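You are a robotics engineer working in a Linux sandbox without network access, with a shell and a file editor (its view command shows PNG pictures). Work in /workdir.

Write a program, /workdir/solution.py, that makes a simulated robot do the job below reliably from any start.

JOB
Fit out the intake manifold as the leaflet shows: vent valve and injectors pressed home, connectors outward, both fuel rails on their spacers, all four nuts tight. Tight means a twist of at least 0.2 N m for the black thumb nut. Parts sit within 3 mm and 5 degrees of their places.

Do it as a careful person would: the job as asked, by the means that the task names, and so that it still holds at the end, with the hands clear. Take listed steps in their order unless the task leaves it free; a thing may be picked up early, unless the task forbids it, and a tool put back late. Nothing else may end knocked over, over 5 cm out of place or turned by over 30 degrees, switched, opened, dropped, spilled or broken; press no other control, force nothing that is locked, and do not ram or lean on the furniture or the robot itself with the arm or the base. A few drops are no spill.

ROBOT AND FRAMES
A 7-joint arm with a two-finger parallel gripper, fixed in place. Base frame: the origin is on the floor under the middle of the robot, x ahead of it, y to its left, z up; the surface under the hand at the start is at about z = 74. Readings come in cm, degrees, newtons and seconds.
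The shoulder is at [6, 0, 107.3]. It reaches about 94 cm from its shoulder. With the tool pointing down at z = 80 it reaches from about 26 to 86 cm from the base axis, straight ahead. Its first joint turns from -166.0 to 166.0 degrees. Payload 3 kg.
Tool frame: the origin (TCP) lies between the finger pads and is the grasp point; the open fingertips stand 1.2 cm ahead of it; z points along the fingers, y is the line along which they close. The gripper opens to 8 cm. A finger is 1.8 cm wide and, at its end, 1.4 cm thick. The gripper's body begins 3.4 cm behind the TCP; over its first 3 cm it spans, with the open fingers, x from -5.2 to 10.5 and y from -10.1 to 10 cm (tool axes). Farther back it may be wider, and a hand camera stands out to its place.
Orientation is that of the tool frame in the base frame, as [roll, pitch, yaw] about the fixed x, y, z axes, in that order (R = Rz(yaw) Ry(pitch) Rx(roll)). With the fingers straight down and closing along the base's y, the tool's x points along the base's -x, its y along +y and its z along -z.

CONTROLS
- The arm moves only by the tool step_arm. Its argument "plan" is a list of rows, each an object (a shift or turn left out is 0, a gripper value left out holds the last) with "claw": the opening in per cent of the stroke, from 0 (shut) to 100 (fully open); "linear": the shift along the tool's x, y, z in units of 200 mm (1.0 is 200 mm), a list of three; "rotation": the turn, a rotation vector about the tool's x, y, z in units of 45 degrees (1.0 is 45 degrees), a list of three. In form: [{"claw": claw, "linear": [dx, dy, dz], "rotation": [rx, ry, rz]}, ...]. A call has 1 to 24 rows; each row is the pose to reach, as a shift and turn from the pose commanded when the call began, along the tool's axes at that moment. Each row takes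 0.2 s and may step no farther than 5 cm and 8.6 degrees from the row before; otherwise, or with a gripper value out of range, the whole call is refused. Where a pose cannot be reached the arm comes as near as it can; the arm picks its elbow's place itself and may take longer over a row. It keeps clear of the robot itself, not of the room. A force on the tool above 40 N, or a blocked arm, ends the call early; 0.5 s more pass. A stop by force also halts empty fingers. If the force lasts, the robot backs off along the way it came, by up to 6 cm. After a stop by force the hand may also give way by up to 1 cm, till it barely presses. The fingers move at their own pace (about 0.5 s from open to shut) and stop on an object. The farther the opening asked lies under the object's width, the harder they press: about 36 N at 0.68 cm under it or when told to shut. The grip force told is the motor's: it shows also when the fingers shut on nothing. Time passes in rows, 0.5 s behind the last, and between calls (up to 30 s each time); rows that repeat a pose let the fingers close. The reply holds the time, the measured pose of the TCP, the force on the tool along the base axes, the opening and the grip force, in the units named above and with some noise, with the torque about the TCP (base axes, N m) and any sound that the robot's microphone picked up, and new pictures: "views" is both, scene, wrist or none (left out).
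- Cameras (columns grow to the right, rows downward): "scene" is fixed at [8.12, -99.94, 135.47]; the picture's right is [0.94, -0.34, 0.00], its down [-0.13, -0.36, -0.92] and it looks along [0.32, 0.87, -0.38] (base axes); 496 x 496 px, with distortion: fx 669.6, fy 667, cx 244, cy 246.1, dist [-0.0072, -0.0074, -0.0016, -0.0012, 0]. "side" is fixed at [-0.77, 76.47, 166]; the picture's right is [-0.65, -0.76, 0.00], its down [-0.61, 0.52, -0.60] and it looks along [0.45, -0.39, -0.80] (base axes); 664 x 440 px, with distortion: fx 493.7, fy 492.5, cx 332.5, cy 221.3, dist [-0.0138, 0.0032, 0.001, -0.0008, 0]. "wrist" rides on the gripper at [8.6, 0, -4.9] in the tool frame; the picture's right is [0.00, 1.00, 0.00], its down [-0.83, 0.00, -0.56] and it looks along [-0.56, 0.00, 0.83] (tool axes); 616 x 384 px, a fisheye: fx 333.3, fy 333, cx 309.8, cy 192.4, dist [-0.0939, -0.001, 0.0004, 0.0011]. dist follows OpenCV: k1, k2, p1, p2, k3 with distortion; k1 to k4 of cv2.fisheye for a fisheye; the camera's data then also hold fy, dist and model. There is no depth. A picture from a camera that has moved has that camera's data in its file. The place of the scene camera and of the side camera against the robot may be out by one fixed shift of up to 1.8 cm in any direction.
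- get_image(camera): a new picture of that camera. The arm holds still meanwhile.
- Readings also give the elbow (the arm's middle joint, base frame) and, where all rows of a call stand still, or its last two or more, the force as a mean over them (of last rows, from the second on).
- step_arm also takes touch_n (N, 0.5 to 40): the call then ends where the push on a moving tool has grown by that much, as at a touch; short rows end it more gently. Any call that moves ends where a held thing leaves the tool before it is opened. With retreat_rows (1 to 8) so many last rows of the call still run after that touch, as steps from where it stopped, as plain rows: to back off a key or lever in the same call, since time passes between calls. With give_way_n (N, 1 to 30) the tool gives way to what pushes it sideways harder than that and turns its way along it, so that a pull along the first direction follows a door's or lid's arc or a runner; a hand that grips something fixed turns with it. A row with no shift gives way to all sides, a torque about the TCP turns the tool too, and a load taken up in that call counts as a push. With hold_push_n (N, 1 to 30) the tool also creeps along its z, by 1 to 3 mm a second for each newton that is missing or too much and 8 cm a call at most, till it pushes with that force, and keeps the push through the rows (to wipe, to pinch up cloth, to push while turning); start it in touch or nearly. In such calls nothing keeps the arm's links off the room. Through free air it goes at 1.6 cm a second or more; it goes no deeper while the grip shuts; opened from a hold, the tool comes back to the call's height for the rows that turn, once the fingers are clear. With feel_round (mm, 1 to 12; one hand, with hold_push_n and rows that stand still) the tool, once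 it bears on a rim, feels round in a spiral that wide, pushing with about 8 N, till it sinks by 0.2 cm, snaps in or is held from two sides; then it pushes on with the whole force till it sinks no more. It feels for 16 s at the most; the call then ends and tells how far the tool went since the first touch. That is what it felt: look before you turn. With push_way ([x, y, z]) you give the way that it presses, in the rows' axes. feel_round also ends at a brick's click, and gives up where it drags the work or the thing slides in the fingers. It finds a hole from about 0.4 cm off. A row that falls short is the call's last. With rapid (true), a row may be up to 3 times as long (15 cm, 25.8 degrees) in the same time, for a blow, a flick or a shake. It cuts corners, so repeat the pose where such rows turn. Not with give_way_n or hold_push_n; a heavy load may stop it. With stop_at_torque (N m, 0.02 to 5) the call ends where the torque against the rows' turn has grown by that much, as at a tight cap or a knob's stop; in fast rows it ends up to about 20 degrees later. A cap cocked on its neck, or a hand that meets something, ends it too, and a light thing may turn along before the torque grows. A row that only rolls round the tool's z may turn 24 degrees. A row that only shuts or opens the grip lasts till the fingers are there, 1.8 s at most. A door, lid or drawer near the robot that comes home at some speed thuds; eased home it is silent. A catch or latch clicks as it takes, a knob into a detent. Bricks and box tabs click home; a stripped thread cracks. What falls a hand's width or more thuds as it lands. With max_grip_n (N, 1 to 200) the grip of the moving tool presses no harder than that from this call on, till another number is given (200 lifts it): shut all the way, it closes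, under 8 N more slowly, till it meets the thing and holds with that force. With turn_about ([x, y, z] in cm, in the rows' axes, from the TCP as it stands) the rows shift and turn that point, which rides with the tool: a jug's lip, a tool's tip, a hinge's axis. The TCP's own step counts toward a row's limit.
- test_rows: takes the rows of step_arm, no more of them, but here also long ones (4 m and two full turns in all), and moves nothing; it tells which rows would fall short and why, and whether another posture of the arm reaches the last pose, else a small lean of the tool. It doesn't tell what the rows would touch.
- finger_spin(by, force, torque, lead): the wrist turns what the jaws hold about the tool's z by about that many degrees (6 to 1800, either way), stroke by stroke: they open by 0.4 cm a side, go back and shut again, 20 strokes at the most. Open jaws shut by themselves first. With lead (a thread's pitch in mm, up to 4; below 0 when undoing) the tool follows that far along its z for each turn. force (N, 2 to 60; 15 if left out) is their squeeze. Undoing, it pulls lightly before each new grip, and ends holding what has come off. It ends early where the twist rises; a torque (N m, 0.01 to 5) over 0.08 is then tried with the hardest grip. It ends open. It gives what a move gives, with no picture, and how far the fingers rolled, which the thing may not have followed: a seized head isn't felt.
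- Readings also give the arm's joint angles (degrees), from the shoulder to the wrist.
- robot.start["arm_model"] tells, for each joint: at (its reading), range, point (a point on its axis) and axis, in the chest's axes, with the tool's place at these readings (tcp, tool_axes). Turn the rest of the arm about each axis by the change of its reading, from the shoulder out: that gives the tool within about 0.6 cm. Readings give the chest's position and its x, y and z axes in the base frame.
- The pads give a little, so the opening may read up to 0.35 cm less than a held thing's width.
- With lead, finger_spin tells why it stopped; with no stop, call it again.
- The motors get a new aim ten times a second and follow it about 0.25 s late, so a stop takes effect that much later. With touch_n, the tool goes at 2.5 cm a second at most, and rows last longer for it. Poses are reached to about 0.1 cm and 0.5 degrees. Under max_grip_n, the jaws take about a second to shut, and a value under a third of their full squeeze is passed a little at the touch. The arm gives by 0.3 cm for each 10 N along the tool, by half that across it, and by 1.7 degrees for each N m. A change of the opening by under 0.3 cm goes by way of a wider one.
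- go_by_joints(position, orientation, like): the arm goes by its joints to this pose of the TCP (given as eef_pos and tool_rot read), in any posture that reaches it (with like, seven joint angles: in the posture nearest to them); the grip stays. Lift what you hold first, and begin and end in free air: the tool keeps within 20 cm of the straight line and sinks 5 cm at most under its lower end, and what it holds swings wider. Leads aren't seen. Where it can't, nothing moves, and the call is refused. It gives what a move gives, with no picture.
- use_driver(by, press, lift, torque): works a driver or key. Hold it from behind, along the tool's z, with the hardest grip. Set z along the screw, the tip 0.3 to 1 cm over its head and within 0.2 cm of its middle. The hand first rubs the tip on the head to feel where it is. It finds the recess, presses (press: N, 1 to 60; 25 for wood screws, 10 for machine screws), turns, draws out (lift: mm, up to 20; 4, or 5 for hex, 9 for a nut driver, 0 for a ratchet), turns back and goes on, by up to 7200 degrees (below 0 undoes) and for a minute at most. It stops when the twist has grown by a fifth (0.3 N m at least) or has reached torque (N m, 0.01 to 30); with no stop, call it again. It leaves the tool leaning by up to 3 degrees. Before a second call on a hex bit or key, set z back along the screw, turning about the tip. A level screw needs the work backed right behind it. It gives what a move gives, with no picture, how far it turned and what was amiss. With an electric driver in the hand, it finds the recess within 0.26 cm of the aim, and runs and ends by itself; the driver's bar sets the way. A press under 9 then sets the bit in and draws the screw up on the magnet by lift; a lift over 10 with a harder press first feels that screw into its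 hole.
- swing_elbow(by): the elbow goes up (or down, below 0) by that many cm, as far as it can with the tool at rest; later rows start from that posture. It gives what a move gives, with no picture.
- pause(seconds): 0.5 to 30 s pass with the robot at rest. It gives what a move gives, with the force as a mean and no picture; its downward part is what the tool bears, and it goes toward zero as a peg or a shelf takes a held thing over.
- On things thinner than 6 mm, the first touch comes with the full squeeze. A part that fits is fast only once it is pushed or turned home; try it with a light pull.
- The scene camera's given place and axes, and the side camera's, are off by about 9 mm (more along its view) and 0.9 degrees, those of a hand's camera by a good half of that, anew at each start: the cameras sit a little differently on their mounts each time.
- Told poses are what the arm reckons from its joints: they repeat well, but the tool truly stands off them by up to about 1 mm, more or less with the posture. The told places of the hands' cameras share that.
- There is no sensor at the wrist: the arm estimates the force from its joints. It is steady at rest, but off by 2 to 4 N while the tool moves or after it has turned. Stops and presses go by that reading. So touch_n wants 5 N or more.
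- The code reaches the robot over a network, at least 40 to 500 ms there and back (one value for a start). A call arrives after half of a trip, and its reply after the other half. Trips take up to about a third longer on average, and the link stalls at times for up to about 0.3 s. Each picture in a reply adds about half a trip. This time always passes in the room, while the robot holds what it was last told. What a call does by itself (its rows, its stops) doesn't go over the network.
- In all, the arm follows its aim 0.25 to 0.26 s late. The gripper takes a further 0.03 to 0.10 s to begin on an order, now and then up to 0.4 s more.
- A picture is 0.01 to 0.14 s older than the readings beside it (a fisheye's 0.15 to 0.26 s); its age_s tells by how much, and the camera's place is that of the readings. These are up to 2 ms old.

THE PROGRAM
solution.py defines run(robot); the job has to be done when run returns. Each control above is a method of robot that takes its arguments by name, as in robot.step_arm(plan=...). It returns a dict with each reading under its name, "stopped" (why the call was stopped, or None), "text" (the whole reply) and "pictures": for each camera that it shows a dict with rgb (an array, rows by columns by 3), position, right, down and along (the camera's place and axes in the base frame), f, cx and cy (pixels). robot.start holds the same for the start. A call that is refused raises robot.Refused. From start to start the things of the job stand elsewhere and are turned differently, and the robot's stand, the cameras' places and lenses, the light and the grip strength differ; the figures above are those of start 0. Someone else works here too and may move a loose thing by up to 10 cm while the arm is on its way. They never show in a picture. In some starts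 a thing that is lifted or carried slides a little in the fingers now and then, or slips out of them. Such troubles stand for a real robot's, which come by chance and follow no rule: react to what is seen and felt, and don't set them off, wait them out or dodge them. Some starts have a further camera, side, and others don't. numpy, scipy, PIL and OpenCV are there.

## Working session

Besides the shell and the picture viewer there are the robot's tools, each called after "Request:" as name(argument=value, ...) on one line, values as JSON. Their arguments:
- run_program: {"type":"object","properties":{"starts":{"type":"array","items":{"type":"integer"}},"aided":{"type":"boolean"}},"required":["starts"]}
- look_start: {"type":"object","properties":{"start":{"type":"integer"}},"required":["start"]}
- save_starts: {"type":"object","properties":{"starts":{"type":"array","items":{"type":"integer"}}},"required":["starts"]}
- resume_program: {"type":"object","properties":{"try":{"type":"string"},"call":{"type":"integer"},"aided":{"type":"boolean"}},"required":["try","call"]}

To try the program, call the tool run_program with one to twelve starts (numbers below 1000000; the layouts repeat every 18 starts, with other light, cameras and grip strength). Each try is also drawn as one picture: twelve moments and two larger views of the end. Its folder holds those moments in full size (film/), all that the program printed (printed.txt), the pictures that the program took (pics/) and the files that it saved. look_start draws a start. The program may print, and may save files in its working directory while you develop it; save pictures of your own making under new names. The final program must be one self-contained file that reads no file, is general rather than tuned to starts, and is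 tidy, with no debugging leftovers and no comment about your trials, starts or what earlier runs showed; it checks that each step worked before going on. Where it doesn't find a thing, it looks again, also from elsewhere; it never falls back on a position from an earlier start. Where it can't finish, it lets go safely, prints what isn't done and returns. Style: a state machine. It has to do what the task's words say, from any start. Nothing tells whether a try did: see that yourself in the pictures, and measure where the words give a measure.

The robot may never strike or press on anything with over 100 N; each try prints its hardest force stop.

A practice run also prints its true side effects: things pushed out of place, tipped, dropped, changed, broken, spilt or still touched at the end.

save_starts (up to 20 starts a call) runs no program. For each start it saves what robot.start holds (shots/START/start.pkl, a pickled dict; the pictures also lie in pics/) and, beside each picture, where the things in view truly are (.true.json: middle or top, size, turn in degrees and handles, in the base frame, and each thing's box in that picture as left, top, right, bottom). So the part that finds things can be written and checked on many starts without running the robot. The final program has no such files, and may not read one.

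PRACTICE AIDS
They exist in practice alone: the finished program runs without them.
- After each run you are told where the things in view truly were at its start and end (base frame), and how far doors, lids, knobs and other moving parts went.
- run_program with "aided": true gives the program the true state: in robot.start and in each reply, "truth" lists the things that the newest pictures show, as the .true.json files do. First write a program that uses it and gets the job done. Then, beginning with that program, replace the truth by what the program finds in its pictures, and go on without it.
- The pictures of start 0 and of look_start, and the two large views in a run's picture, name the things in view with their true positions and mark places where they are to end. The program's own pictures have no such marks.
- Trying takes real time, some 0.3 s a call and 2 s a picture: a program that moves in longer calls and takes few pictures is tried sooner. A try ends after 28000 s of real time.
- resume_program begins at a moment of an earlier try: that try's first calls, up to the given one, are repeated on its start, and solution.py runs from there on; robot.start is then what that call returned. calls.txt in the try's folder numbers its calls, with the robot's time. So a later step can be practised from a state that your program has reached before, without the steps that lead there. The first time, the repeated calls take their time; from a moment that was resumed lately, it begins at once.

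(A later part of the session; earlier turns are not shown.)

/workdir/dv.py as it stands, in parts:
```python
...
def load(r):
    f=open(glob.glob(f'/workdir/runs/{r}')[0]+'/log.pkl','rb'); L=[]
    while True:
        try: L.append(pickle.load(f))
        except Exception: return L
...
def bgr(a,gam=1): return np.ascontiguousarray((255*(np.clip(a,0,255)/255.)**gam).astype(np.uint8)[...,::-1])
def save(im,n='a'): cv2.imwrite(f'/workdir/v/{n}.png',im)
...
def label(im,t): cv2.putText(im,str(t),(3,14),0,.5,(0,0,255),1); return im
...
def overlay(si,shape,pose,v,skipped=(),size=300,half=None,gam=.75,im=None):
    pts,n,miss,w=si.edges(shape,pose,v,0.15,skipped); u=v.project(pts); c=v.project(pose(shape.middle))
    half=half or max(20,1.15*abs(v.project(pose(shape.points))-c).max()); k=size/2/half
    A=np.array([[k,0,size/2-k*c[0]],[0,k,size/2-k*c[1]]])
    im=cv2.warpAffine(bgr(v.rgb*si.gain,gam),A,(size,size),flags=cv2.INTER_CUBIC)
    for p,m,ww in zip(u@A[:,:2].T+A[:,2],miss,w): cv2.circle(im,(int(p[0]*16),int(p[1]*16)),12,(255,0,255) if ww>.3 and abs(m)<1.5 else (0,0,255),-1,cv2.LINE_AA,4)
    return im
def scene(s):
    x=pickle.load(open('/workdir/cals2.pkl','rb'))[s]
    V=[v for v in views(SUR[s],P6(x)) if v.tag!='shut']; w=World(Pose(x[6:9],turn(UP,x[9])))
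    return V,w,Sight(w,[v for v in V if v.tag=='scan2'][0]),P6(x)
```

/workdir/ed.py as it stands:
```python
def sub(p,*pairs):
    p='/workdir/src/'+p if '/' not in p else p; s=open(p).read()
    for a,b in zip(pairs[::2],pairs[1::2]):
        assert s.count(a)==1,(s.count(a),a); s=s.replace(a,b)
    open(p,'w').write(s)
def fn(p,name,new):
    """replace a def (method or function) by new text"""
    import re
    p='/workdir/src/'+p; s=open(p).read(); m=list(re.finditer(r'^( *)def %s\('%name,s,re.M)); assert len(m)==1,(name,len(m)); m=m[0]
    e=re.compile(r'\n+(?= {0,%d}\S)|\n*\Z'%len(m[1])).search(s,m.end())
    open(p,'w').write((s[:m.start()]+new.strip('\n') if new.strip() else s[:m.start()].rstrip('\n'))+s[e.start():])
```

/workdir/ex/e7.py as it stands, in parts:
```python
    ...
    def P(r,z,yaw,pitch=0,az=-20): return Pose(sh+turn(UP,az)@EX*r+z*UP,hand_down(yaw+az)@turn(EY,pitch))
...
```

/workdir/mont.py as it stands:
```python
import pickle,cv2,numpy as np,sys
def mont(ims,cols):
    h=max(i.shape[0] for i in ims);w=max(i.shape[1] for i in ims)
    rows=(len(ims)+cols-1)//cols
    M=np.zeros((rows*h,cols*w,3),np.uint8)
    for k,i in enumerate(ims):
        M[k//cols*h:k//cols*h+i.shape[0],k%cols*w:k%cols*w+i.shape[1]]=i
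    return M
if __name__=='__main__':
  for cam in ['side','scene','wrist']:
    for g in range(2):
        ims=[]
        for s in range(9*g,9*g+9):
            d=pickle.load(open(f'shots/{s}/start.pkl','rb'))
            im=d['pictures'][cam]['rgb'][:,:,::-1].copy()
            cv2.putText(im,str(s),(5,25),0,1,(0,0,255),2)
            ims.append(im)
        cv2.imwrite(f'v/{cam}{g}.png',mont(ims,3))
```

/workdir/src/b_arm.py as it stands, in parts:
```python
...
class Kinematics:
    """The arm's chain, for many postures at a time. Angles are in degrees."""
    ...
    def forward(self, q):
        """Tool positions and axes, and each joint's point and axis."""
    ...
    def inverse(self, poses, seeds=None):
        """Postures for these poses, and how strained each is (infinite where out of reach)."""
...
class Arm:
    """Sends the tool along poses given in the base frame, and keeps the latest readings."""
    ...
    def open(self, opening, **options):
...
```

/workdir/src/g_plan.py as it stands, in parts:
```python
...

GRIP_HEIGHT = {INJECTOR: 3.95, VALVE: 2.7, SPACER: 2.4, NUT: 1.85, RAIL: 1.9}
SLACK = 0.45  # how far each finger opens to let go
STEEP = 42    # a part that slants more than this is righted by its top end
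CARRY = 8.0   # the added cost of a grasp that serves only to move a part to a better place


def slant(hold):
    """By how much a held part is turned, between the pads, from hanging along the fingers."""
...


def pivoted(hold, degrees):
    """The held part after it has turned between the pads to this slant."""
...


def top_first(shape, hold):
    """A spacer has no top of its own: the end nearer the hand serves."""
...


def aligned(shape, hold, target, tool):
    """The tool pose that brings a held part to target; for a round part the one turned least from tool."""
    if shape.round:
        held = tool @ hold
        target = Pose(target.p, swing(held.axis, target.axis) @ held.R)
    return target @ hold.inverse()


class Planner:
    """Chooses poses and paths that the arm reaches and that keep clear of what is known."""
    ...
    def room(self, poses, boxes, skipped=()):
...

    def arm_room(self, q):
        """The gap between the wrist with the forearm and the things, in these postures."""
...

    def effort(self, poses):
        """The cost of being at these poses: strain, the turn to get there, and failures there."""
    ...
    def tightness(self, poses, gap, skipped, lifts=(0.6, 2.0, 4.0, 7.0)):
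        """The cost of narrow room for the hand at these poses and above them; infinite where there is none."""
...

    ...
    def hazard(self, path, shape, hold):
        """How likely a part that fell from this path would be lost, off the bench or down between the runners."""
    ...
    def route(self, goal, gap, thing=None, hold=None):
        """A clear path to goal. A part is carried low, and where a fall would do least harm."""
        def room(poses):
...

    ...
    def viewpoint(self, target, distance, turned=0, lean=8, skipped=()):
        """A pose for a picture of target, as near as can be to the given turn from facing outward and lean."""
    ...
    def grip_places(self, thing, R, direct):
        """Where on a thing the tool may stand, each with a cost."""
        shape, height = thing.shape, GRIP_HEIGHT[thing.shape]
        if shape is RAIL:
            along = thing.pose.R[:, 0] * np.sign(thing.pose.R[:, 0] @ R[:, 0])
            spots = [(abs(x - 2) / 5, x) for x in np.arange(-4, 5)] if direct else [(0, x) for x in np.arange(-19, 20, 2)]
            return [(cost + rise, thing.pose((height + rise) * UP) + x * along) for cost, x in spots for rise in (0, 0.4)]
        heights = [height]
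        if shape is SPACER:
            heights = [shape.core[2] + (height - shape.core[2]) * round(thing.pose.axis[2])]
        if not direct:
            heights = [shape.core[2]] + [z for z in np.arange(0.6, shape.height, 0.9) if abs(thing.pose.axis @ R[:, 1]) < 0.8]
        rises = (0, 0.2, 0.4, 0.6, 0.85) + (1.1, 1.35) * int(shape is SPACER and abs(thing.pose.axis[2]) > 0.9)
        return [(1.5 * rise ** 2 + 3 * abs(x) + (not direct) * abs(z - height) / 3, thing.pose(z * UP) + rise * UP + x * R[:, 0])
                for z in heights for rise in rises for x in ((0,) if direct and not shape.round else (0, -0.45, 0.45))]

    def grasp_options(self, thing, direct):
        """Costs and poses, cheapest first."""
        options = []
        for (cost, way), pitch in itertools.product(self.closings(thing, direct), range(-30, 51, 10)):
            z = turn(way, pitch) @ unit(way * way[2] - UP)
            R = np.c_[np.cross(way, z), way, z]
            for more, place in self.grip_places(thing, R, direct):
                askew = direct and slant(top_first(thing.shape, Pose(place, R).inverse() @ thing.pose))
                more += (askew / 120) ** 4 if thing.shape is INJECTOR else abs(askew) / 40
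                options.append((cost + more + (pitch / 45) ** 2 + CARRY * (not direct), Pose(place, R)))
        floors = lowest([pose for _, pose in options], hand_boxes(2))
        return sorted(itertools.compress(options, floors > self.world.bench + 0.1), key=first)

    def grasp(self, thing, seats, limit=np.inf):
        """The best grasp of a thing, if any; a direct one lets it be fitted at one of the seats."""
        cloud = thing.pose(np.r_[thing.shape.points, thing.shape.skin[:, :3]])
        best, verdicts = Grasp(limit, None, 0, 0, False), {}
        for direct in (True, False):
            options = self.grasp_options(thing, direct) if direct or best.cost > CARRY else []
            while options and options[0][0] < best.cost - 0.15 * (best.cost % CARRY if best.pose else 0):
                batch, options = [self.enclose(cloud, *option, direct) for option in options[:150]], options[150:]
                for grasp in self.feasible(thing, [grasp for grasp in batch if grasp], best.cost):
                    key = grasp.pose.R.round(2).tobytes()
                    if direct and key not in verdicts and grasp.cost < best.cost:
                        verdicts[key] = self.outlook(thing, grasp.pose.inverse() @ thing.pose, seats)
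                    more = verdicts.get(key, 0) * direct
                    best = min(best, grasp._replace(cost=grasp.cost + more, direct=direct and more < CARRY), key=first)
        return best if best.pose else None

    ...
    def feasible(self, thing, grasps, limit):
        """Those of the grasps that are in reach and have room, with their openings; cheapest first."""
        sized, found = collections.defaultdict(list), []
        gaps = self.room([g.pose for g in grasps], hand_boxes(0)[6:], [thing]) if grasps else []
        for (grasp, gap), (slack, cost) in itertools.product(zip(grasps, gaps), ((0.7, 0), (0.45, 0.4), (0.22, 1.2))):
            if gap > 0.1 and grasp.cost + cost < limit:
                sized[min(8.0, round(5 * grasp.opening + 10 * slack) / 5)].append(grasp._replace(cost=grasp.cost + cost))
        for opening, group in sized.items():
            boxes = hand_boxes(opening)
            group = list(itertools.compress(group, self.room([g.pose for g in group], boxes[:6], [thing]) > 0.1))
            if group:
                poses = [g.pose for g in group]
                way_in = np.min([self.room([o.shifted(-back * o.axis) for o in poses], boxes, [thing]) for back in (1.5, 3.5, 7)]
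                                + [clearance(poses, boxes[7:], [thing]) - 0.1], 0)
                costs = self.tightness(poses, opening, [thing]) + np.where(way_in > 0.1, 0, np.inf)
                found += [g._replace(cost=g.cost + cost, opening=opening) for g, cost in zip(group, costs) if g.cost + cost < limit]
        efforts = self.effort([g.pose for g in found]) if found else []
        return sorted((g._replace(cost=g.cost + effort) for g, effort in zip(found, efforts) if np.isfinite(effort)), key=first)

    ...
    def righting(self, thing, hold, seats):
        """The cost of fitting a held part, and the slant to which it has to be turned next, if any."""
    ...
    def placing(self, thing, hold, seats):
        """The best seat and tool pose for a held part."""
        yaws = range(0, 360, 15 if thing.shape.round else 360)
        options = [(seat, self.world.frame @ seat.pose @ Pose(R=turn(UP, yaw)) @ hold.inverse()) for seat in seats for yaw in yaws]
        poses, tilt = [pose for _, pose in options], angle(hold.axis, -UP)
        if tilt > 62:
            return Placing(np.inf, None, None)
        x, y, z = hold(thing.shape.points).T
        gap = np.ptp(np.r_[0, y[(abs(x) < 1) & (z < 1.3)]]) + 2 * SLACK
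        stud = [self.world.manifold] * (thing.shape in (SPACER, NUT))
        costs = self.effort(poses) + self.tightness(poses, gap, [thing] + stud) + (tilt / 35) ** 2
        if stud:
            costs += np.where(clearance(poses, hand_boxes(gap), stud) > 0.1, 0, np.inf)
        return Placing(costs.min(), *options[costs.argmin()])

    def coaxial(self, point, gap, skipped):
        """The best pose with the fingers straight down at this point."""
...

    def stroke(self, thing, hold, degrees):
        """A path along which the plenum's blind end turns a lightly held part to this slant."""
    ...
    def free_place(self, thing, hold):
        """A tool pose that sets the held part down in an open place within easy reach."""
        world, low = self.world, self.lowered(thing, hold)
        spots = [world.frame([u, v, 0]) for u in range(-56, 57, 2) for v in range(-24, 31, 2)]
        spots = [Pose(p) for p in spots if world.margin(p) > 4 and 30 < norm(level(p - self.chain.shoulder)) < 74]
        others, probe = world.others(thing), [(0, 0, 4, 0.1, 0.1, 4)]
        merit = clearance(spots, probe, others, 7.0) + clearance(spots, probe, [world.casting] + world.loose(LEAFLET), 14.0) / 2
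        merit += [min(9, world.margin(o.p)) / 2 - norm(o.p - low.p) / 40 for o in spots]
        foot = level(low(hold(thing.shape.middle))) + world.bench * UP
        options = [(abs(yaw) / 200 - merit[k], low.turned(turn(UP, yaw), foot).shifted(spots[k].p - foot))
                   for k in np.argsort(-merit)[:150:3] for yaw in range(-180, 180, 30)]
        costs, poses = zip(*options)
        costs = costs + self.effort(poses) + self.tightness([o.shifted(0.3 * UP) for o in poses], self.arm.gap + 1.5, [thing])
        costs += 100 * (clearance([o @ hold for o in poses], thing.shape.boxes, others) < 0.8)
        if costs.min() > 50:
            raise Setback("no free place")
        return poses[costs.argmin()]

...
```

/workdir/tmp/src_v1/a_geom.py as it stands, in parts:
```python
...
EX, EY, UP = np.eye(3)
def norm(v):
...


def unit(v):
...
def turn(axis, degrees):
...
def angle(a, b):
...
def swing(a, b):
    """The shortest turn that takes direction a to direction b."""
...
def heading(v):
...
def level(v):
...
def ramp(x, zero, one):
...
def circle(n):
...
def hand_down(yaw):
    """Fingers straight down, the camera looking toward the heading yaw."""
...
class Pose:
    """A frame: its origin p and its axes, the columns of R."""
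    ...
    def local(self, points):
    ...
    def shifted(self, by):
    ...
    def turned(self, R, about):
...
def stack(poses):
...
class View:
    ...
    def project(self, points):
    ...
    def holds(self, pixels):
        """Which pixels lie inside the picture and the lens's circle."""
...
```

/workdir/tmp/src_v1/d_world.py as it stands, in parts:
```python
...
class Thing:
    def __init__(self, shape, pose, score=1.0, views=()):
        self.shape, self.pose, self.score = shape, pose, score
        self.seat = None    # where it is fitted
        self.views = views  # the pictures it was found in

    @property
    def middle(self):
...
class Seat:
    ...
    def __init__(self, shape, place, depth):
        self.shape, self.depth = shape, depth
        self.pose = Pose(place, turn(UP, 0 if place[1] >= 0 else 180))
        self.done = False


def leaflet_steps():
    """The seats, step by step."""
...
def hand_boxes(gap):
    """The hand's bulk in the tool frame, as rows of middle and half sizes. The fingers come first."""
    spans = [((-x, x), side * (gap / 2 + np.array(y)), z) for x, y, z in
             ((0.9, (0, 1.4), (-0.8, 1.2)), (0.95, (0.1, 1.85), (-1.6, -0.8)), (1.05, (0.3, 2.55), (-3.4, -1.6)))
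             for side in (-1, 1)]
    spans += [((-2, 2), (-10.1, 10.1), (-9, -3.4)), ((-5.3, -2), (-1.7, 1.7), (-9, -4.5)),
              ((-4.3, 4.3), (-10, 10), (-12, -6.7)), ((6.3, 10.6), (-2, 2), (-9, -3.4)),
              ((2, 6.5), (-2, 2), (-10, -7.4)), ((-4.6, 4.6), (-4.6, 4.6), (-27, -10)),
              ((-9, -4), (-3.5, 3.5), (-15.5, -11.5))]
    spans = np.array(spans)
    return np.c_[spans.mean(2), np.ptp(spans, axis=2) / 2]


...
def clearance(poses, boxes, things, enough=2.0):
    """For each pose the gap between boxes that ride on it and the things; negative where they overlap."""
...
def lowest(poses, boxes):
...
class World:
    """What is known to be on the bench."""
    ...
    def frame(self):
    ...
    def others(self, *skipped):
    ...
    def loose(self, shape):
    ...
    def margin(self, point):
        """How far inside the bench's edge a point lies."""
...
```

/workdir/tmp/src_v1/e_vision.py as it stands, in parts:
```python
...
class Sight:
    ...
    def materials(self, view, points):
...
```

```bash
cd /workdir && python3 - <<'E'
from ed import *
sub('d_world.py',
'''    spans += [((-2, 2), (-10.1, 10.1), (-9, -3.4)), ((-5.3, -2), (-1.7, 1.7), (-9, -4.5)),
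              ((-4.3, 4.3), (-10, 10), (-12, -6.7)), ((6.3, 10.6), (-2, 2), (-9, -3.4)),
              ((2, 6.5), (-2, 2), (-10, -7.4)), ((-4.6, 4.6), (-4.6, 4.6), (-27, -10)),
              ((-9, -4), (-3.5, 3.5), (-15.5, -11.5))]
''','''    spans += [((-2, 2), (-10.1, 10.1), (-9, -3.4)), ((-5.3, -2), (-1.7, 1.7), (-9, -4.5)),
              ((-3.2, 3.2), (-10.3, 10.3), (-12.3, -8.3)), ((6.3, 11), (-1.8, 1.8), (-9.5, -5.1)),
              ((2, 6.5), (-1.8, 1.8), (-10, -7.3)), ((-4.6, 4.6), (-4.6, 4.6), (-27, -10)),
              ((-3.2, 3.2), (-9, -4), (-16, -11))]
''',
'''        self.views = views  # the pictures it was found in
''','''        self.views = views  # the pictures it was found in
        self.hemmed = None  # whether parts yet to be fitted would bar the way to it
''',
'''        self.done = False
''','''        self.cramped = (shape is INJECTOR) * ramp(norm(level(place - VENT)), 21, 11)
        self.done = self.sound = False  # dealt with; found to be as it should
        self.corrections = 0
''')
sub('g_plan.py',
'''        if shape is RAIL:
            along = thing.pose.R[:, 0] * np.sign(thing.pose.R[:, 0] @ R[:, 0])
            spots = [(abs(x - 2) / 5, x) for x in np.arange(-4, 5)] if direct else [(0, x) for x in np.arange(-19, 20, 2)]
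            return [(cost + rise, thing.pose((height + rise) * UP) + x * along) for cost, x in spots for rise in (0, 0.4)]
''','''        if shape is RAIL:  # by its middle to lift it, by an end to tow it
            spots = [(x * x / 3, x) for x in np.arange(-2.8, 3, 0.7)] if direct else \\
                [(abs(x - 19) / 3, side * x) for x in np.arange(17.1, 20.4, 0.4) for side in (-1, 1)]
            return [(cost + rise, thing.pose([x, 0, height + rise])) for cost, x in spots for rise in (0, 0.4, 0.7)]
''',
'NUT: 1.85, RAIL: 1.9}','NUT: 1.85, RAIL: 1.6}',
'range(-30, 51, 10)):\n            z = turn','range(-40, 51 if direct else 71, 10)):\n            z = turn',
'''        """The best grasp of a thing, if any; a direct one lets it be fitted at one of the seats."""''',
'''        """The best grasp of a thing, if any. A direct one lets it be fitted at one of the seats, another only moved."""''',
'''        for direct in (True, False):
''','''        for direct in (True, False) if seats else (False,):
''',
'''                    key = grasp.pose.R.round(2).tobytes()
                    if direct and key not in verdicts and grasp.cost < best.cost:
                        verdicts[key] = self.outlook(thing, grasp.pose.inverse() @ thing.pose, seats)
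                    more = verdicts.get(key, 0) * direct
                    best = min(best, grasp._replace(cost=grasp.cost + more, direct=direct and more < CARRY), key=first)
''','''                    if grasp.cost < best.cost:
                        key = direct, grasp.pose.R.round(2).tobytes()
                        if key not in verdicts:
                            verdicts[key] = self.outlook(thing, grasp, seats)
                        best = min(best, grasp._replace(cost=grasp.cost + verdicts[key], direct=direct and verdicts[key] < CARRY), key=first)
''',
'''        costs = self.effort(poses) + self.tightness(poses, gap, [thing] + stud) + (tilt / 35) ** 2
''','''        cramped = np.array([seat.cramped for seat, _ in options])  # such seats go first, while there is a choice
        costs = self.effort(poses) + self.tightness(poses, gap, [thing] + stud) + (tilt / 35) ** 2 + cramped.max() - cramped
''')
fn('g_plan.py','outlook','''
    def outlook(self, thing, grasp, seats):
        """What it would cost to fit a thing, or else to set it down, after this grasp."""
        hold = top_first(thing.shape, grasp.pose.inverse() @ thing.pose)
        if thing.shape is RAIL:
            return grasp.direct and 0.5 * self.placing(thing, squared(hold), seats).cost
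        cost = 0.5 * self.righting(thing, hold, seats)[0] if grasp.direct else np.inf
        return cost if cost < CARRY else CARRY * grasp.direct + 0.5 * self.lowered(thing.shape, hold, grasp.pose, grasp.width)[0]
''')
sub('g_plan.py','''def aligned(''','''def squared(hold):
    """A held rail once its flanks lie flat on the pads."""
    return hold.turned(swing(hold.R[:, 1], EY * np.sign(hold.R[1, 1])), np.zeros(3))


def aligned(''',
'''        efforts = self.effort([g.pose for g in found]) if found else []
''','''        efforts = np.maximum(*(self.effort([g.pose.shifted(-back * g.pose.axis) for g in found]) for back in (0, 7))) if found else []
''')
fn('g_plan.py','lowered','''
    def lowered(self, shape, hold, now, gap):
        """The tool pose, pitched from now, that best stands the held part on the bench, with its cost."""
        options, boxes = [], hand_boxes(gap + 1.5)
        now = now.turned(swing(now.R[:, 1], level(now.R[:, 1])), now.p)
        for pitch in range(-100, 101, 10) if shape is not RAIL else range(-50, 51, 2):
            tool = now.turned(turn(now.R[:, 1], pitch), now.p)
            held = tool @ hold
            foot, hand = held(shape.points)[:, 2].min(), lowest([tool], boxes)[0] - 0.25
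            askew = min(angle(held.R[2], rest[2]) for rest in shape.rests) * (1 + 4 * (shape is RAIL))
            askew += angle(held.axis, UP) * shape.round * (1 + (shape is NUT))
            options.append((3 * max(0, foot - hand) + askew / 30 + (angle(tool.axis, -UP) / 50) ** 4,
                            tool.shifted((self.world.bench - min(foot, hand)) * UP)))
        return min(options, key=first)
''')
sub('g_plan.py','self.world, self.lowered(thing, hold)','self.world, self.lowered(thing.shape, hold, self.arm.aim, self.arm.gap)[1]',
'[min(9, world.margin(o.p)) / 2 - norm(o.p - low.p) / 40 for','[min(15, world.margin(o.p)) / 2.5 - norm(o.p - low.p) / 25 for',
'world.margin(p) > 4 and 30 <','world.margin(p) > 5 and 33 <')
fn('g_plan.py','haul','''
    def towing(self, rail, seats):
        """Tool poses by which a rail, held by its end, is towed lengthwise to where its middle can be taken."""
        now, start, boxes, options = self.arm.aim, rail.pose, hand_boxes(self.arm.gap + 2 * SLACK), []
        along = start.R[:, 0] * np.sign(start.local(now.p)[0])
        high = now.turned(turn(np.cross(along, UP), 13), start.p - RAIL.blocks[0, 3] * along)
        for way in np.arange(1, 48, 0.7)[:, None] * along:
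            rail.pose = start.shifted(way)
            if min(clearance([rail.pose], RAIL.boxes, self.world.others(rail)), self.room([high.shifted(way)], boxes, [rail])) < 0.3:
                break
            cost = self.tightness([now.shifted(way)], self.arm.gap + 2 * SLACK, [rail])[0] + norm(way) / 30
            limit = min([CARRY - 1] + [option[0] for option in options]) - cost
            grasp = limit > 0 and self.grasp(rail, seats, limit)
            if grasp:
                options.append((cost + grasp.cost, [high, high.shifted(way), now.shifted(way)]))
        rail.pose = start
        return min(options, key=first)[1] if options else None

    def hemmed_in(self, thing, seats):
        """Whether a part would be hard to take once these seats are filled."""
        fitted = [Thing(seat.shape, self.world.frame @ seat.pose) for seat in seats]
        if clearance([Pose(thing.middle)], PROBE, fitted, 12.0)[0] > 11:
            return False
        now = self.grasp(thing, [])
        self.world.things += fitted
        later = now and self.grasp(thing, [], now.cost + 3)
        self.world.things = self.world.others(*fitted)
        return not later
''')
sub('g_plan.py','''        others, probe = world.others(thing), [(0, 0, 4, 0.1, 0.1, 4)]
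        merit = clearance(spots, probe, others, 7.0) + clearance(spots, probe,''','''        others = world.others(thing)
        merit = clearance(spots, PROBE, others, 7.0) + clearance(spots, PROBE,''',
'''to a better place
''','''to a better place
PROBE = [(0, 0, 4, 0.1, 0.1, 4)]  # an upright needle, for telling how far things stand from a place
''')
E
cat > t2.py <<'E'
from dv import *
import time
SH={s.name:s for s in (INJECTOR,VALVE,SPACER,NUT,RAIL,RACK,BOARD,BLOCK,LEAFLET,PEGS)}
class R0: pass
def world(s):
    p,R,mat,T=pickle.load(open(f'tmp/w{s}.pkl','rb')); w=World(Pose(p,R)); w.mat=mat
    w.things+=[Thing(SH[n],Pose(p,R)) for n,p,R in T]
    r=R0(); r.start=pickle.load(open(f'shots/{s}/start.pkl','rb')); arm=Arm(r)
    return w,arm,Planner(w,arm)
def desc(w,o):
    R=w.frame.R.T@o.R
    return 'h%d p%d r%d'%(heading(np.cross(R[:,1],UP)),np.degrees(np.arcsin(R[2,0])),np.degrees(np.arcsin(R[2,1])))
def at(arm,o): arm.aim=arm.pose=o; arm.joints=arm.chain.inverse([o])[0][0]
def rt(pl,goal,gap,t=None,h=None):
    w=pl.world; t0=time.time()
    try: P=pl.route(goal,gap,t,h)
    except Setback as e: return ' NOROUTE'
    dt=time.time()-t0; at(pl.arm,goal); L=w.frame.local(stack(P)[0]); q,st=pl.chain.inverse(P)
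    return ' [z%.0f v%.0f%s%s %.1fs]'%(L[:,2].max(),L[len(L)//2,1],' hz%.1f'%pl.hazard(P,t.shape,h) if h else '',' NOREACH%d'%np.isinf(st).sum() if np.isinf(st).any() else '',dt)
if __name__=='__main__':
 for s in (map(int,sys.argv[1:]) if sys.argv[1:] else sorted(int(f[5:-4]) for f in glob.glob('tmp/w*.pkl'))):
  w,arm,pl=world(s); print('start',s); T=time.time(); steps=leaflet_steps(); acc=[]
  for seats in steps:
    sh=seats[0].shape; acc+=seats
    for t in w.loose(sh):
        t.hemmed=sh is not RAIL and pl.hemmed_in(t,acc)
        if t.hemmed:
            g=pl.grasp(t,[]); print('  hemmed',sh.name,w.frame.local(t.middle).round(0)[:2],g and (round(g.cost,1),desc(w,g.pose)))
            if g and sh is not INJECTOR: at(arm,g.pose); arm.gap=g.width; h=g.pose.inverse()@t.pose; t.pose=pl.free_place(t,h)@h; print('    to',w.frame.local(t.middle).round())
  for seats in steps:
    sh=seats[0].shape
    for t in sorted(w.loose(sh),key=lambda t:norm(t.middle-arm.chain.shoulder) if sh is RAIL else clearance([Pose(t.middle)],PROBE,[w.casting],30.)[0]):
        at(arm,pl.viewpoint(w.frame(8*UP),19))
        t0=time.time(); g=pl.grasp(t,seats); dt=time.time()-t0
        o='  %s %s r%d t%d %.1fs'%(sh.name,w.frame.local(t.middle).round(0)[:2],norm(level(t.middle-arm.chain.shoulder)),angle(t.pose.axis,UP),dt)
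        seat=seats[0]
        if g:
            o+=' c%.1f %s z%.1f w%.1f/%.1f %s'%(g.cost,desc(w,g.pose),g.pose.p[2]-w.bench,g.width,g.opening,g.direct); arm.gap=g.width
            o+=rt(pl,g.pose.shifted(-7*g.pose.axis),g.opening); at(arm,g.pose.shifted(3*UP)); h=top_first(sh,g.pose.inverse()@t.pose)
            if g.direct:
                if sh is RAIL: h=squared(h)
                c,d=pl.righting(t,h,seats); h2=h if d is None else pivoted(h,d); d2=pl.righting(t,h2,seats)[1]; h2=h2 if d2 is None else pivoted(h,d2); p=pl.placing(t,h2,seats); seat=p.seat
                o+=' | %d->%s c%.1f %s %s'%(slant(h),str(d)+'>'+str(d2),c,seat.pose.p[:2].round(),desc(w,p.pose))
                if d is not None:
                    try: P=pl.stroke(t,h,d); o+=rt(pl,P[0],g.width,t,h)
                    except Setback as e: o+=' NOSTROKE'
                o+=rt(pl,p.pose.shifted((seat.depth+2)*UP),g.width,t,h2)
                if sh is NUT:
                    try: pl.coaxial(w.frame(seat.pose.p+2.5*UP),4,[t,w.manifold])
                    except Setback: o+=' NOCOAX'
            elif sh is RAIL:
                at(arm,g.pose); t0=time.time(); P=pl.towing(t,seats); o+=' x%.1f tow %s %.1fs'%(t.pose.local(g.pose.p)[0],P and norm(P[-1].p-g.pose.p),time.time()-t0)
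            else: f=pl.free_place(t,h); o+=' to %s'%w.frame.local(f.p).round()+rt(pl,f.shifted(3*UP),g.width,t,h)
        else: o+=' NONE'
        if len(sys.argv)==2 or not g or g.cost>5 or 'NO' in o or dt>4: print(o,flush=True)
        seats=[x for x in seats if x is not seat]; t.seat=seat; t.pose=w.frame@seat.pose
  print('  total %.0f s'%(time.time()-T))
E
(OMP_NUM_THREADS=1 python3 t2.py 2 > tmp/o1 2>&1 &  OMP_NUM_THREADS=1 python3 t2.py 6 > tmp/o2 2>&1; wait); cat tmp/o1 tmp/o2
```

```text
start 2
  hemmed spacer [2. 6.] None
  vent valve [22. 15.] r81 t0 1.0s c0.9 h-119 p9 r0 z3.1 w2.0/3.4 True [z19 v10 0.1s] | -9->None>None c0.1 [6. 0.] h-114 p9 r0 [z15 v-0 hz5.7 0.6s]
  injector [-15. -20.] r36 t89 0.3s c1.6 h65 p9 r0 z1.5 w3.7/5.0 True [z19 v-5 0.1s] | 79->18.0>None c1.8 [17. 10.] h170 p-18 r0 [z12 v-16 hz15.2 0.8s] [z15 v3 hz6.7 0.7s]
  injector [-31.  14.] r71 t90 0.3s c1.7 h48 p9 r0 z1.5 w3.7/5.0 True [z19 v11 0.1s] | 80->18.0>None c1.8 [ 17. -10.] h-10 p-18 r0 [z16 v0 hz7.1 0.7s] [z15 v-3 hz20.7 0.8s]
  injector [-36. -20.] r41 t90 0.4s c1.8 h-149 p0 r0 z1.5 w3.7/5.0 True [z19 v-3 0.0s] | -90->-18.0>None c1.9 [-6. 10.] h-9 p18 r0 [z17 v0 hz7.5 0.7s] [z20 v0 hz8.5 0.7s]
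  injector [-40. -11.] r51 t89 0.6s c9.3 h-165 p0 r0 z1.5 w6.5/8.0 False [z19 v1 0.0s] to [-35.  14.   2.] [z5 v3 hz0.5 0.3s]
  injector [-42.   4.] r65 t89 0.7s c2.1 h74 p0 r0 z1.5 w3.7/5.0 True [z19 v8 0.0s] | 89->18.0>0 c2.5 [ -6. -10.] h-10 p0 r0 [z17 v-0 hz6.9 0.8s] [z20 v-0 hz12.9 0.8s]
  injector [-44.  13.] r74 t89 0.6s c2.1 h-132 p-9 r0 z1.5 w3.7/5.0 True [z19 v13 0.0s] | -79->-18.0>None c2.5 [  6. -10.] h169 p18 r0 [z17 v0 hz6.7 0.7s] [z20 v0 hz14.3 0.8s]
  injector [-44. -17.] r48 t90 0.6s c2.3 h-149 p0 r0 z1.5 w3.7/5.0 True [z19 v-0 0.0s] | 90->18.0>-12 c2.8 [ 6. 10.] h170 p11 r0 [z17 v0 hz7.3 0.7s] [z20 v-0 hz9.4 0.9s]
  injector [-46.  -7.] r57 t89 0.6s c1.9 h37 p0 r0 z1.5 w3.7/5.0 True [z19 v4 0.0s] | 89->18.0>0 c2.2 [-17.  10.] h170 p0 r0 [z17 v-0 hz6.9 0.7s] [z20 v-0 hz9.2 0.8s]
  spacer [2. 6.] r65 t0 3.7s NONE
  spacer [ 20. -16.] r54 t0 0.5s c1.0 h75 p-19 r0 z2.4 w1.6/3.0 True [z19 v-1 0.1s] | 20->None>None c0.3 [-11.   8.] h120 p-20 r0 [z19 v0 hz16.0 0.8s]
  spacer [ 16. -18.] r50 t0 0.4s c0.1 h120 p0 r0 z2.4 w1.6/3.0 True [z19 v-6 0.1s] | 0->None>None c0.0 [11. -8.] h129 p0 r0 [z19 v-12 hz11.0 0.8s]
  spacer [ 23. -20.] r54 t0 0.6s c0.0 h74 p0 r0 z2.4 w1.6/3.0 True [z19 v-6 0.1s] | 0->None>None c0.0 [11.  8.] h106 p0 r0 [z19 v-0 hz10.9 0.7s]
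  fuel rail [-22.  23.] r79 t0 0.4s c0.9 h-178 p9 r0 z1.6 w2.1/3.6 True [z19 v14 0.0s] | -9->None>None c0.1 [  0. -10.] h179 p9 r0 [z18 v11 hz14.3 1.5s]
  fuel rail [23. 22.] r88 t0 12.4s NONE
  nut [  8. -18.] r45 t0 0.3s c0.0 h75 p0 r0 z1.9 w2.6/4.0 True [z19 v-6 0.1s] | 0->None>None c0.0 [11. -8.] h78 p0 r0 [z18 v-12 hz11.6 1.1s]
  nut [ 28. -16.] r60 t0 0.5s c0.1 h89 p0 r0 z1.8 w2.6/4.0 True [z19 v-4 0.1s] | 0->None>None c0.0 [-11.   8.] h134 p0 r0 [z18 v0 hz10.7 0.9s]
  nut [33. 13.] r85 t0 8.2s c2.9 h75 p-29 r0 z2.0 w2.6/4.0 True [z19 v11 0.1s] | 29->None>None c0.7 [11.  8.] h84 p-29 r0 [z18 v0 hz7.1 0.9s]
  nut [ 42. -12.] r73 t0 0.7s c0.0 h29 p0 r0 z1.8 w2.6/4.0 True [z19 v-1 0.0s] | 0->None>None c0.0 [-11.  -8.] h84 p0 r0 [z18 v-0 hz9.1 0.8s]
  total 71 s
start 6
  hemmed injector [-13. -15.] (np.float64(10.4), 'h90 p-9 r0')
  hemmed spacer [ 3. 14.] (np.float64(8.3), 'h90 p9 r0')
    to [36. 30.  2.]
  vent valve [ 30. -12.] r28 t0 0.9s c0.7 h60 p9 r0 z2.7 w2.0/3.4 True [z19 v0 0.0s] | -10->None>None c0.1 [6. 0.] h100 p10 r0 [z15 v0 hz2.7 0.5s]
  injector [-23.  -8.] r45 t58 0.5s c4.7 h-100 p19 r8 z3.3 w1.9/2.8 True [z19 v-0 0.0s] | 38->-12>None c1.2 [ 6. 10.] h99 p11 r0 [z14 v16 hz11.0 0.6s] [z13 v16 hz3.5 0.7s]
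  injector [-13. -15.] r33 t90 0.6s c10.5 h90 p-9 r0 z1.5 w6.7/8.0 False [z19 v-1 0.1s] to [-44.  -5.   2.] [z16 v-4 hz12.7 NOREACH1 0.6s]
  injector [-6. 16.] r54 t89 0.4s c9.4 h90 p9 r0 z1.5 w6.6/8.0 False [z19 v11 0.0s] to [44. 11.  2.] [z6 v20 hz1.5 0.5s]
  injector [-26.   8.] r58 t26 0.5s c1.6 h-174 p19 r0 z3.6 w1.9/3.4 True [z19 v8 0.0s] | 6->-12>None c1.5 [17. 10.] h89 p11 r0 [z14 v16 hz5.1 0.6s] [z12 v15 hz3.5 0.6s]
  injector [-15. -21.] r31 t89 0.3s c2.4 h67 p9 r0 z1.5 w3.7/5.0 True [z19 v-9 0.1s] | 79->18.0>None c2.4 [-17.  10.] h170 p-18 r0 [z18 v-0 hz21.1 0.8s] [z20 v0 hz9.1 0.8s]
  injector [-34. -17.] r50 t90 0.4s c1.7 h-115 p0 r0 z1.5 w3.7/5.0 True [z19 v-2 0.0s] | -90->-18.0>None c1.9 [-6. 10.] h-9 p18 r0 [z17 v0 hz8.6 0.7s] [z20 v0 hz8.5 0.7s]
  injector [-42.  14.] r74 t90 0.6s c2.9 h105 p-9 r0 z1.5 w3.7/5.0 True [z19 v13 0.0s] | -80->-18.0>None c4.3 [  6. -10.] h169 p18 r0 [z17 v-0 hz6.4 0.7s] [z20 v-0 hz14.1 0.8s]
  injector [-43.   5.] r70 t89 1.1s c8.5 h-150 p0 r0 z1.5 w3.8/5.2 False [z19 v10 0.0s] to [-45.   6.   2.] [z5 v5 hz0.0 0.0s]
  spacer [ 8. 15.] r49 t0 2.4s c4.3 h89 p39 r0 z2.5 w1.6/3.0 True [z19 v13 0.0s] | -39->0>None c1.0 [-11.   8.] h117 p0 r0 [z13 v16 hz7.5 0.7s] [z19 v-0 hz7.3 0.8s]
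  spacer [25.  2.] r38 t0 0.3s c0.4 h15 p9 r0 z3.1 w1.6/3.0 True [z19 v5 0.1s] | -9->None>None c0.1 [11.  8.] h37 p9 r0 [z19 v0 hz5.6 0.7s]
  spacer [35. 14.] r53 t0 1.0s c0.1 h75 p0 r0 z2.4 w1.6/3.0 True [z19 v13 0.0s] | 0->None>None c0.1 [-11.  -8.] h145 p0 r0 [z19 v0 hz8.6 0.7s]
  spacer [36. 30.] r68 t0 7.5s c1.0 h89 p19 r0 z2.4 w1.6/3.0 True [z19 v24 0.1s] | -19->None>None c0.5 [11. -8.] h93 p19 r0 [z19 v1 hz6.8 0.6s]
  fuel rail [22. 20.] r55 t0 0.5s c0.8 h1 p0 r0 z2.3 w2.1/3.6 True [z19 v13 0.0s] | 0->None>None c0.2 [ 0. 10.] h-179 p0 r0 [z22 v16 hz17.4 1.9s]
  fuel rail [-23.  22.] r68 t0 0.3s c1.2 h178 p19 r0 z1.6 w2.1/3.6 True [z19 v15 0.0s] | -20->None>None c0.8 [  0. -10.] h179 p20 r0 [z18 v8 hz15.5 1.6s]
  nut [ 20. -18.] r18 t0 4.2s c4.0 h0 p49 r0 z2.0 w2.6/4.0 True [z19 v-5 0.1s] | -50->None>None c2.1 [-11.  -8.] h125 p50 r0 [z18 v0 hz22.2 1.1s]
  nut [28. -4.] r33 t0 0.3s c0.4 h165 p0 r0 z2.6 w2.6/4.0 True [z19 v3 0.0s] | 0->None>None c0.0 [11.  8.] h-167 p0 r0 [z18 v0 hz5.7 0.8s]
  nut [ 31. -19.] r23 t0 2.5s c1.5 h45 p19 r0 z1.8 w2.6/4.0 True [z19 v-2 0.0s] | -19->None>None c0.3 [-11.   8.] h123 p19 r0 [z18 v16 hz10.8 0.8s]
  nut [ 37. -11.] r33 t0 2.9s c1.0 h45 p19 r0 z1.9 w2.6/4.0 True [z19 v3 0.0s] | -20->None>None c0.5 [11. -8.] h95 p20 r0 [z18 v0 hz6.3 0.7s]
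  total 84 s
```

```bash
cd /workdir && cat > t9.py <<'E'
from t2 import *
w,arm,pl=world(2); V,w2,si,m=scene(2); t=[t for t in w.loose(SPACER) if norm(w.frame.local(t.middle))<8][0]; print(w.frame.local(t.pose.p))
vs=sorted([v for v in V if v.holds(v.project(t.middle))],key=lambda v:-si.materials(v,t.pose([[0,0,2.5],[0,0,1.5]]))[:,BLUE].sum()+norm(v.pose.p-t.middle)/50)[:3]
save(mont([overlay(si,SPACER,t.pose,v,[],400,70) for v in vs],3))
B=hand_boxes(2.2)
for h in (90,75,105,60,120):
  for p in (40,50,55,60,65,70):
    best=max((pl.room([o],B,[t])[0].round(2),x,z,[pl.room([o],B[k:k+1],[t])[0].round(1).item() for k in range(13)],pl.chain.inverse([o])[1].round(1),pl.arm_room(pl.chain.inverse([o])[0]).round(1)) for x in (-.45,0,.45) for z in (2.4,2.8,3.2,3.5) for o in [Pose(t.pose.p+z*UP,w.frame.R@hand_down(h)@turn(EY,s*p)) for s in (1,-1)] if w.frame.R[:,1]@o.axis<0 for o in [o@Pose(R=turn(UP,180*(o.R[2,0]<0)))] for o in [o.shifted(x*o.R[:,0])])
    if best[0]>-.4: print(h,p,*best)
steps=leaflet_steps()
for seats in steps[:3]:
    for x,seat in zip(w.loose(seats[0].shape),seats): x.seat=seat; x.pose=w.frame@seat.pose
t,x=w.loose(RAIL); x.pose=w.frame@steps[3][0].pose; B=hand_boxes(3.0)
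for roll in (7,14):
  for pitch in (0,10,20,30):
    o=Pose(t.pose([20,0,2.0]),w.frame.R@turn(EX,roll)@turn(EY,-pitch)@hand_down(180)); q,st=pl.chain.inverse([o]); print(roll,pitch,q.round(),st,pl.arm_room(q),[pl.room([o],B[k:k+1],[t])[0].round(1).item() for k in range(13)])
E
python3 t9.py
```

```text
[ 1.8   5.99 -0.05]
7 0 [[  30.   72.    1.   50.    2.   51. -106.]] [0.1] [1.27] [1.0, 0.4, 2.0, 2.0, 2.0, 2.0, -0.6, 2.0, -1.0, 2.0, 2.0, 2.0, 2.0]
7 10 [[ 34.  70.  -3.  55.  -8.  46. -96.]] [0.02] [1.12] [0.8, 0.3, 2.0, 2.0, 2.0, 2.0, -0.4, 2.0, -0.1, 2.0, 2.0, 2.0, 2.0]
7 20 [[ 37.  70.  -6.  56. -19.  45. -86.]] [0.01] [-1.34] [0.8, 0.2, 2.0, 2.0, 2.0, 2.0, -0.7, 2.0, 0.7, 2.0, 2.0, 2.0, 2.0]
7 30 [[ 40.  71.  -9.  56. -29.  47. -76.]] [0.01] [-2.96] [0.7, 0.2, 2.0, 1.8, 2.0, 2.0, -1.0, 2.0, -1.0, 2.0, 2.0, 2.0, 2.0]
14 0 [[  30.   67.    1.   62.    4.   37. -108.]] [0.] [-0.23] [1.2, 0.1, 2.0, 2.0, 2.0, 2.0, -1.1, 2.0, -1.6, 2.0, 2.0, 2.0, 2.0]
14 10 [[ 33.  66.  -3.  65.  -8.  33. -95.]] [0.] [-1.1] [1.1, -0.0, 2.0, 1.8, 2.0, 2.0, -0.6, 2.0, -0.1, 2.0, 2.0, 2.0, 2.0]
14 20 [[ 37.  66.  -7.  66. -20.  33. -82.]] [0.] [-2.71] [1.0, -0.1, 2.0, 1.6, 2.0, 2.0, -0.1, 2.0, 0.4, 2.0, 2.0, 2.0, 2.0]
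14 30 [[ 41.  68. -11.  64. -32.  36. -69.]] [0.] [-4.13] [0.9, -0.2, 2.0, 1.4, 2.0, 1.8, -0.6, 2.0, -1.3, 2.0, 2.0, 2.0, 2.0]
```

View /workdir/v/a.png

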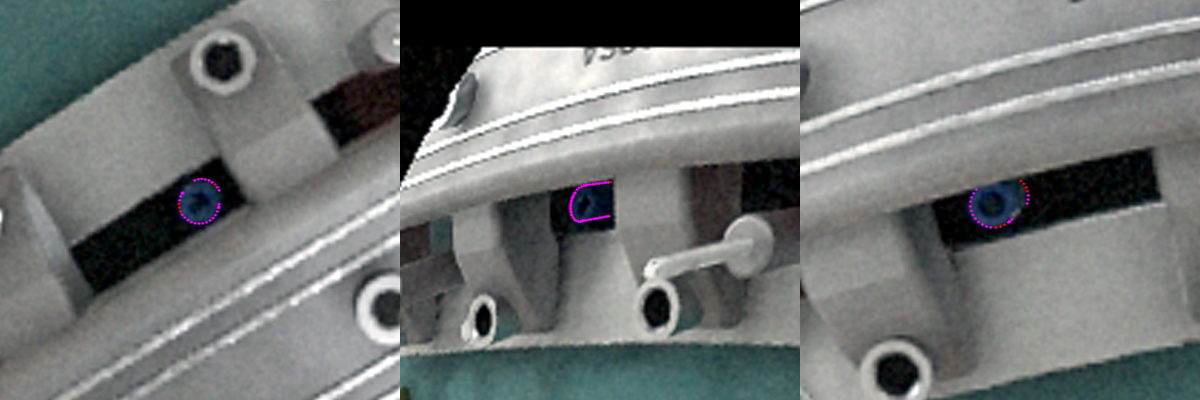

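```bash
cd /workdir && cat > t8.py <<'E'
from dv import *
ims=[]; L=[]
for s in list(range(36))+[41,59]:
    d=pickle.load(open(f'shots/{s}/start.pkl','rb')); _,_,P,A=Kinematics(d).forward(d['joint angles']); z=unit(P[0,3]-P[0,5]); x=unit(np.cross(A[0,5],z)); T=Pose(P[0,5],np.c_[x,np.cross(z,x),z])
    if s==0: print(T.local(P[0]),T.local(d['eef_pos']),T.R,A[0,4]@T.R)
    for k in ('scene','side'):
        if k not in d['pictures']: continue
        p=d['pictures'][k]; C=Pose(p['position'],np.c_[p['right'],p['down'],p['along']]); e=T.local(C.p); c=C.local(T([0,0,4])); px=c[:2]/c[2]*p['f']+[p['cx'],p['cy']]; h=20/c[2]*p['f']
        if (px-.4*h>0).all() and (px+.4*h<p['rgb'].shape[1::-1]).all(): L.append((s,k,unit(e),h,px,p,C,T))
used=set()
for want in ([0,1,0],[0,-1,0],[1,0,0.5],[-1,0,0.5]):
    s,k,e,h,px,p,C,T=max([l for l in L if l[:2] not in used],key=lambda l:l[2]@unit(want)); used.add((s,k)); z=170/h
    A=np.array([[z,0,170-z*px[0]],[0,z,170-z*px[1]]]); im=cv2.warpAffine(bgr(p['rgb'],1.1),A,(340,340),flags=cv2.INTER_CUBIC)
    for y,col in ((-12,(255,0,0)),(-5,(255,255,0)),(5,(0,255,255)),(12,(0,0,255))):
        c=C.local(T(5*circle(40)[:,[0,2,1]]+[0,y,0]))
        for q in (c[:,:2]/c[:,2:]*p['f']+[p['cx'],p['cy']])@A[:,:2].T+A[:,2]: cv2.circle(im,tuple(q.astype(int).tolist()),1,col,-1)
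    ims.append(label(im,'%d %s %s'%(s,k,e.round(1))))
save(mont(ims,4))
E
python3 t8.py
```

```text
[[-28.24  -0.24  22.87]
 [-28.24  -0.24  22.87]
 [ -5.81  -0.04  45.13]
 [ -0.    -0.    39.27]
 [  0.     0.     0.  ]
 [  0.     0.     0.  ]
 [ -7.4   -0.03 -11.72]] [-16.97  -0.06 -14.84] [[ 0.31 -0.16 -0.94]
 [ 0.05  0.99 -0.15]
 [ 0.95  0.    0.31]] [-0.21 -0.   -0.98]
```

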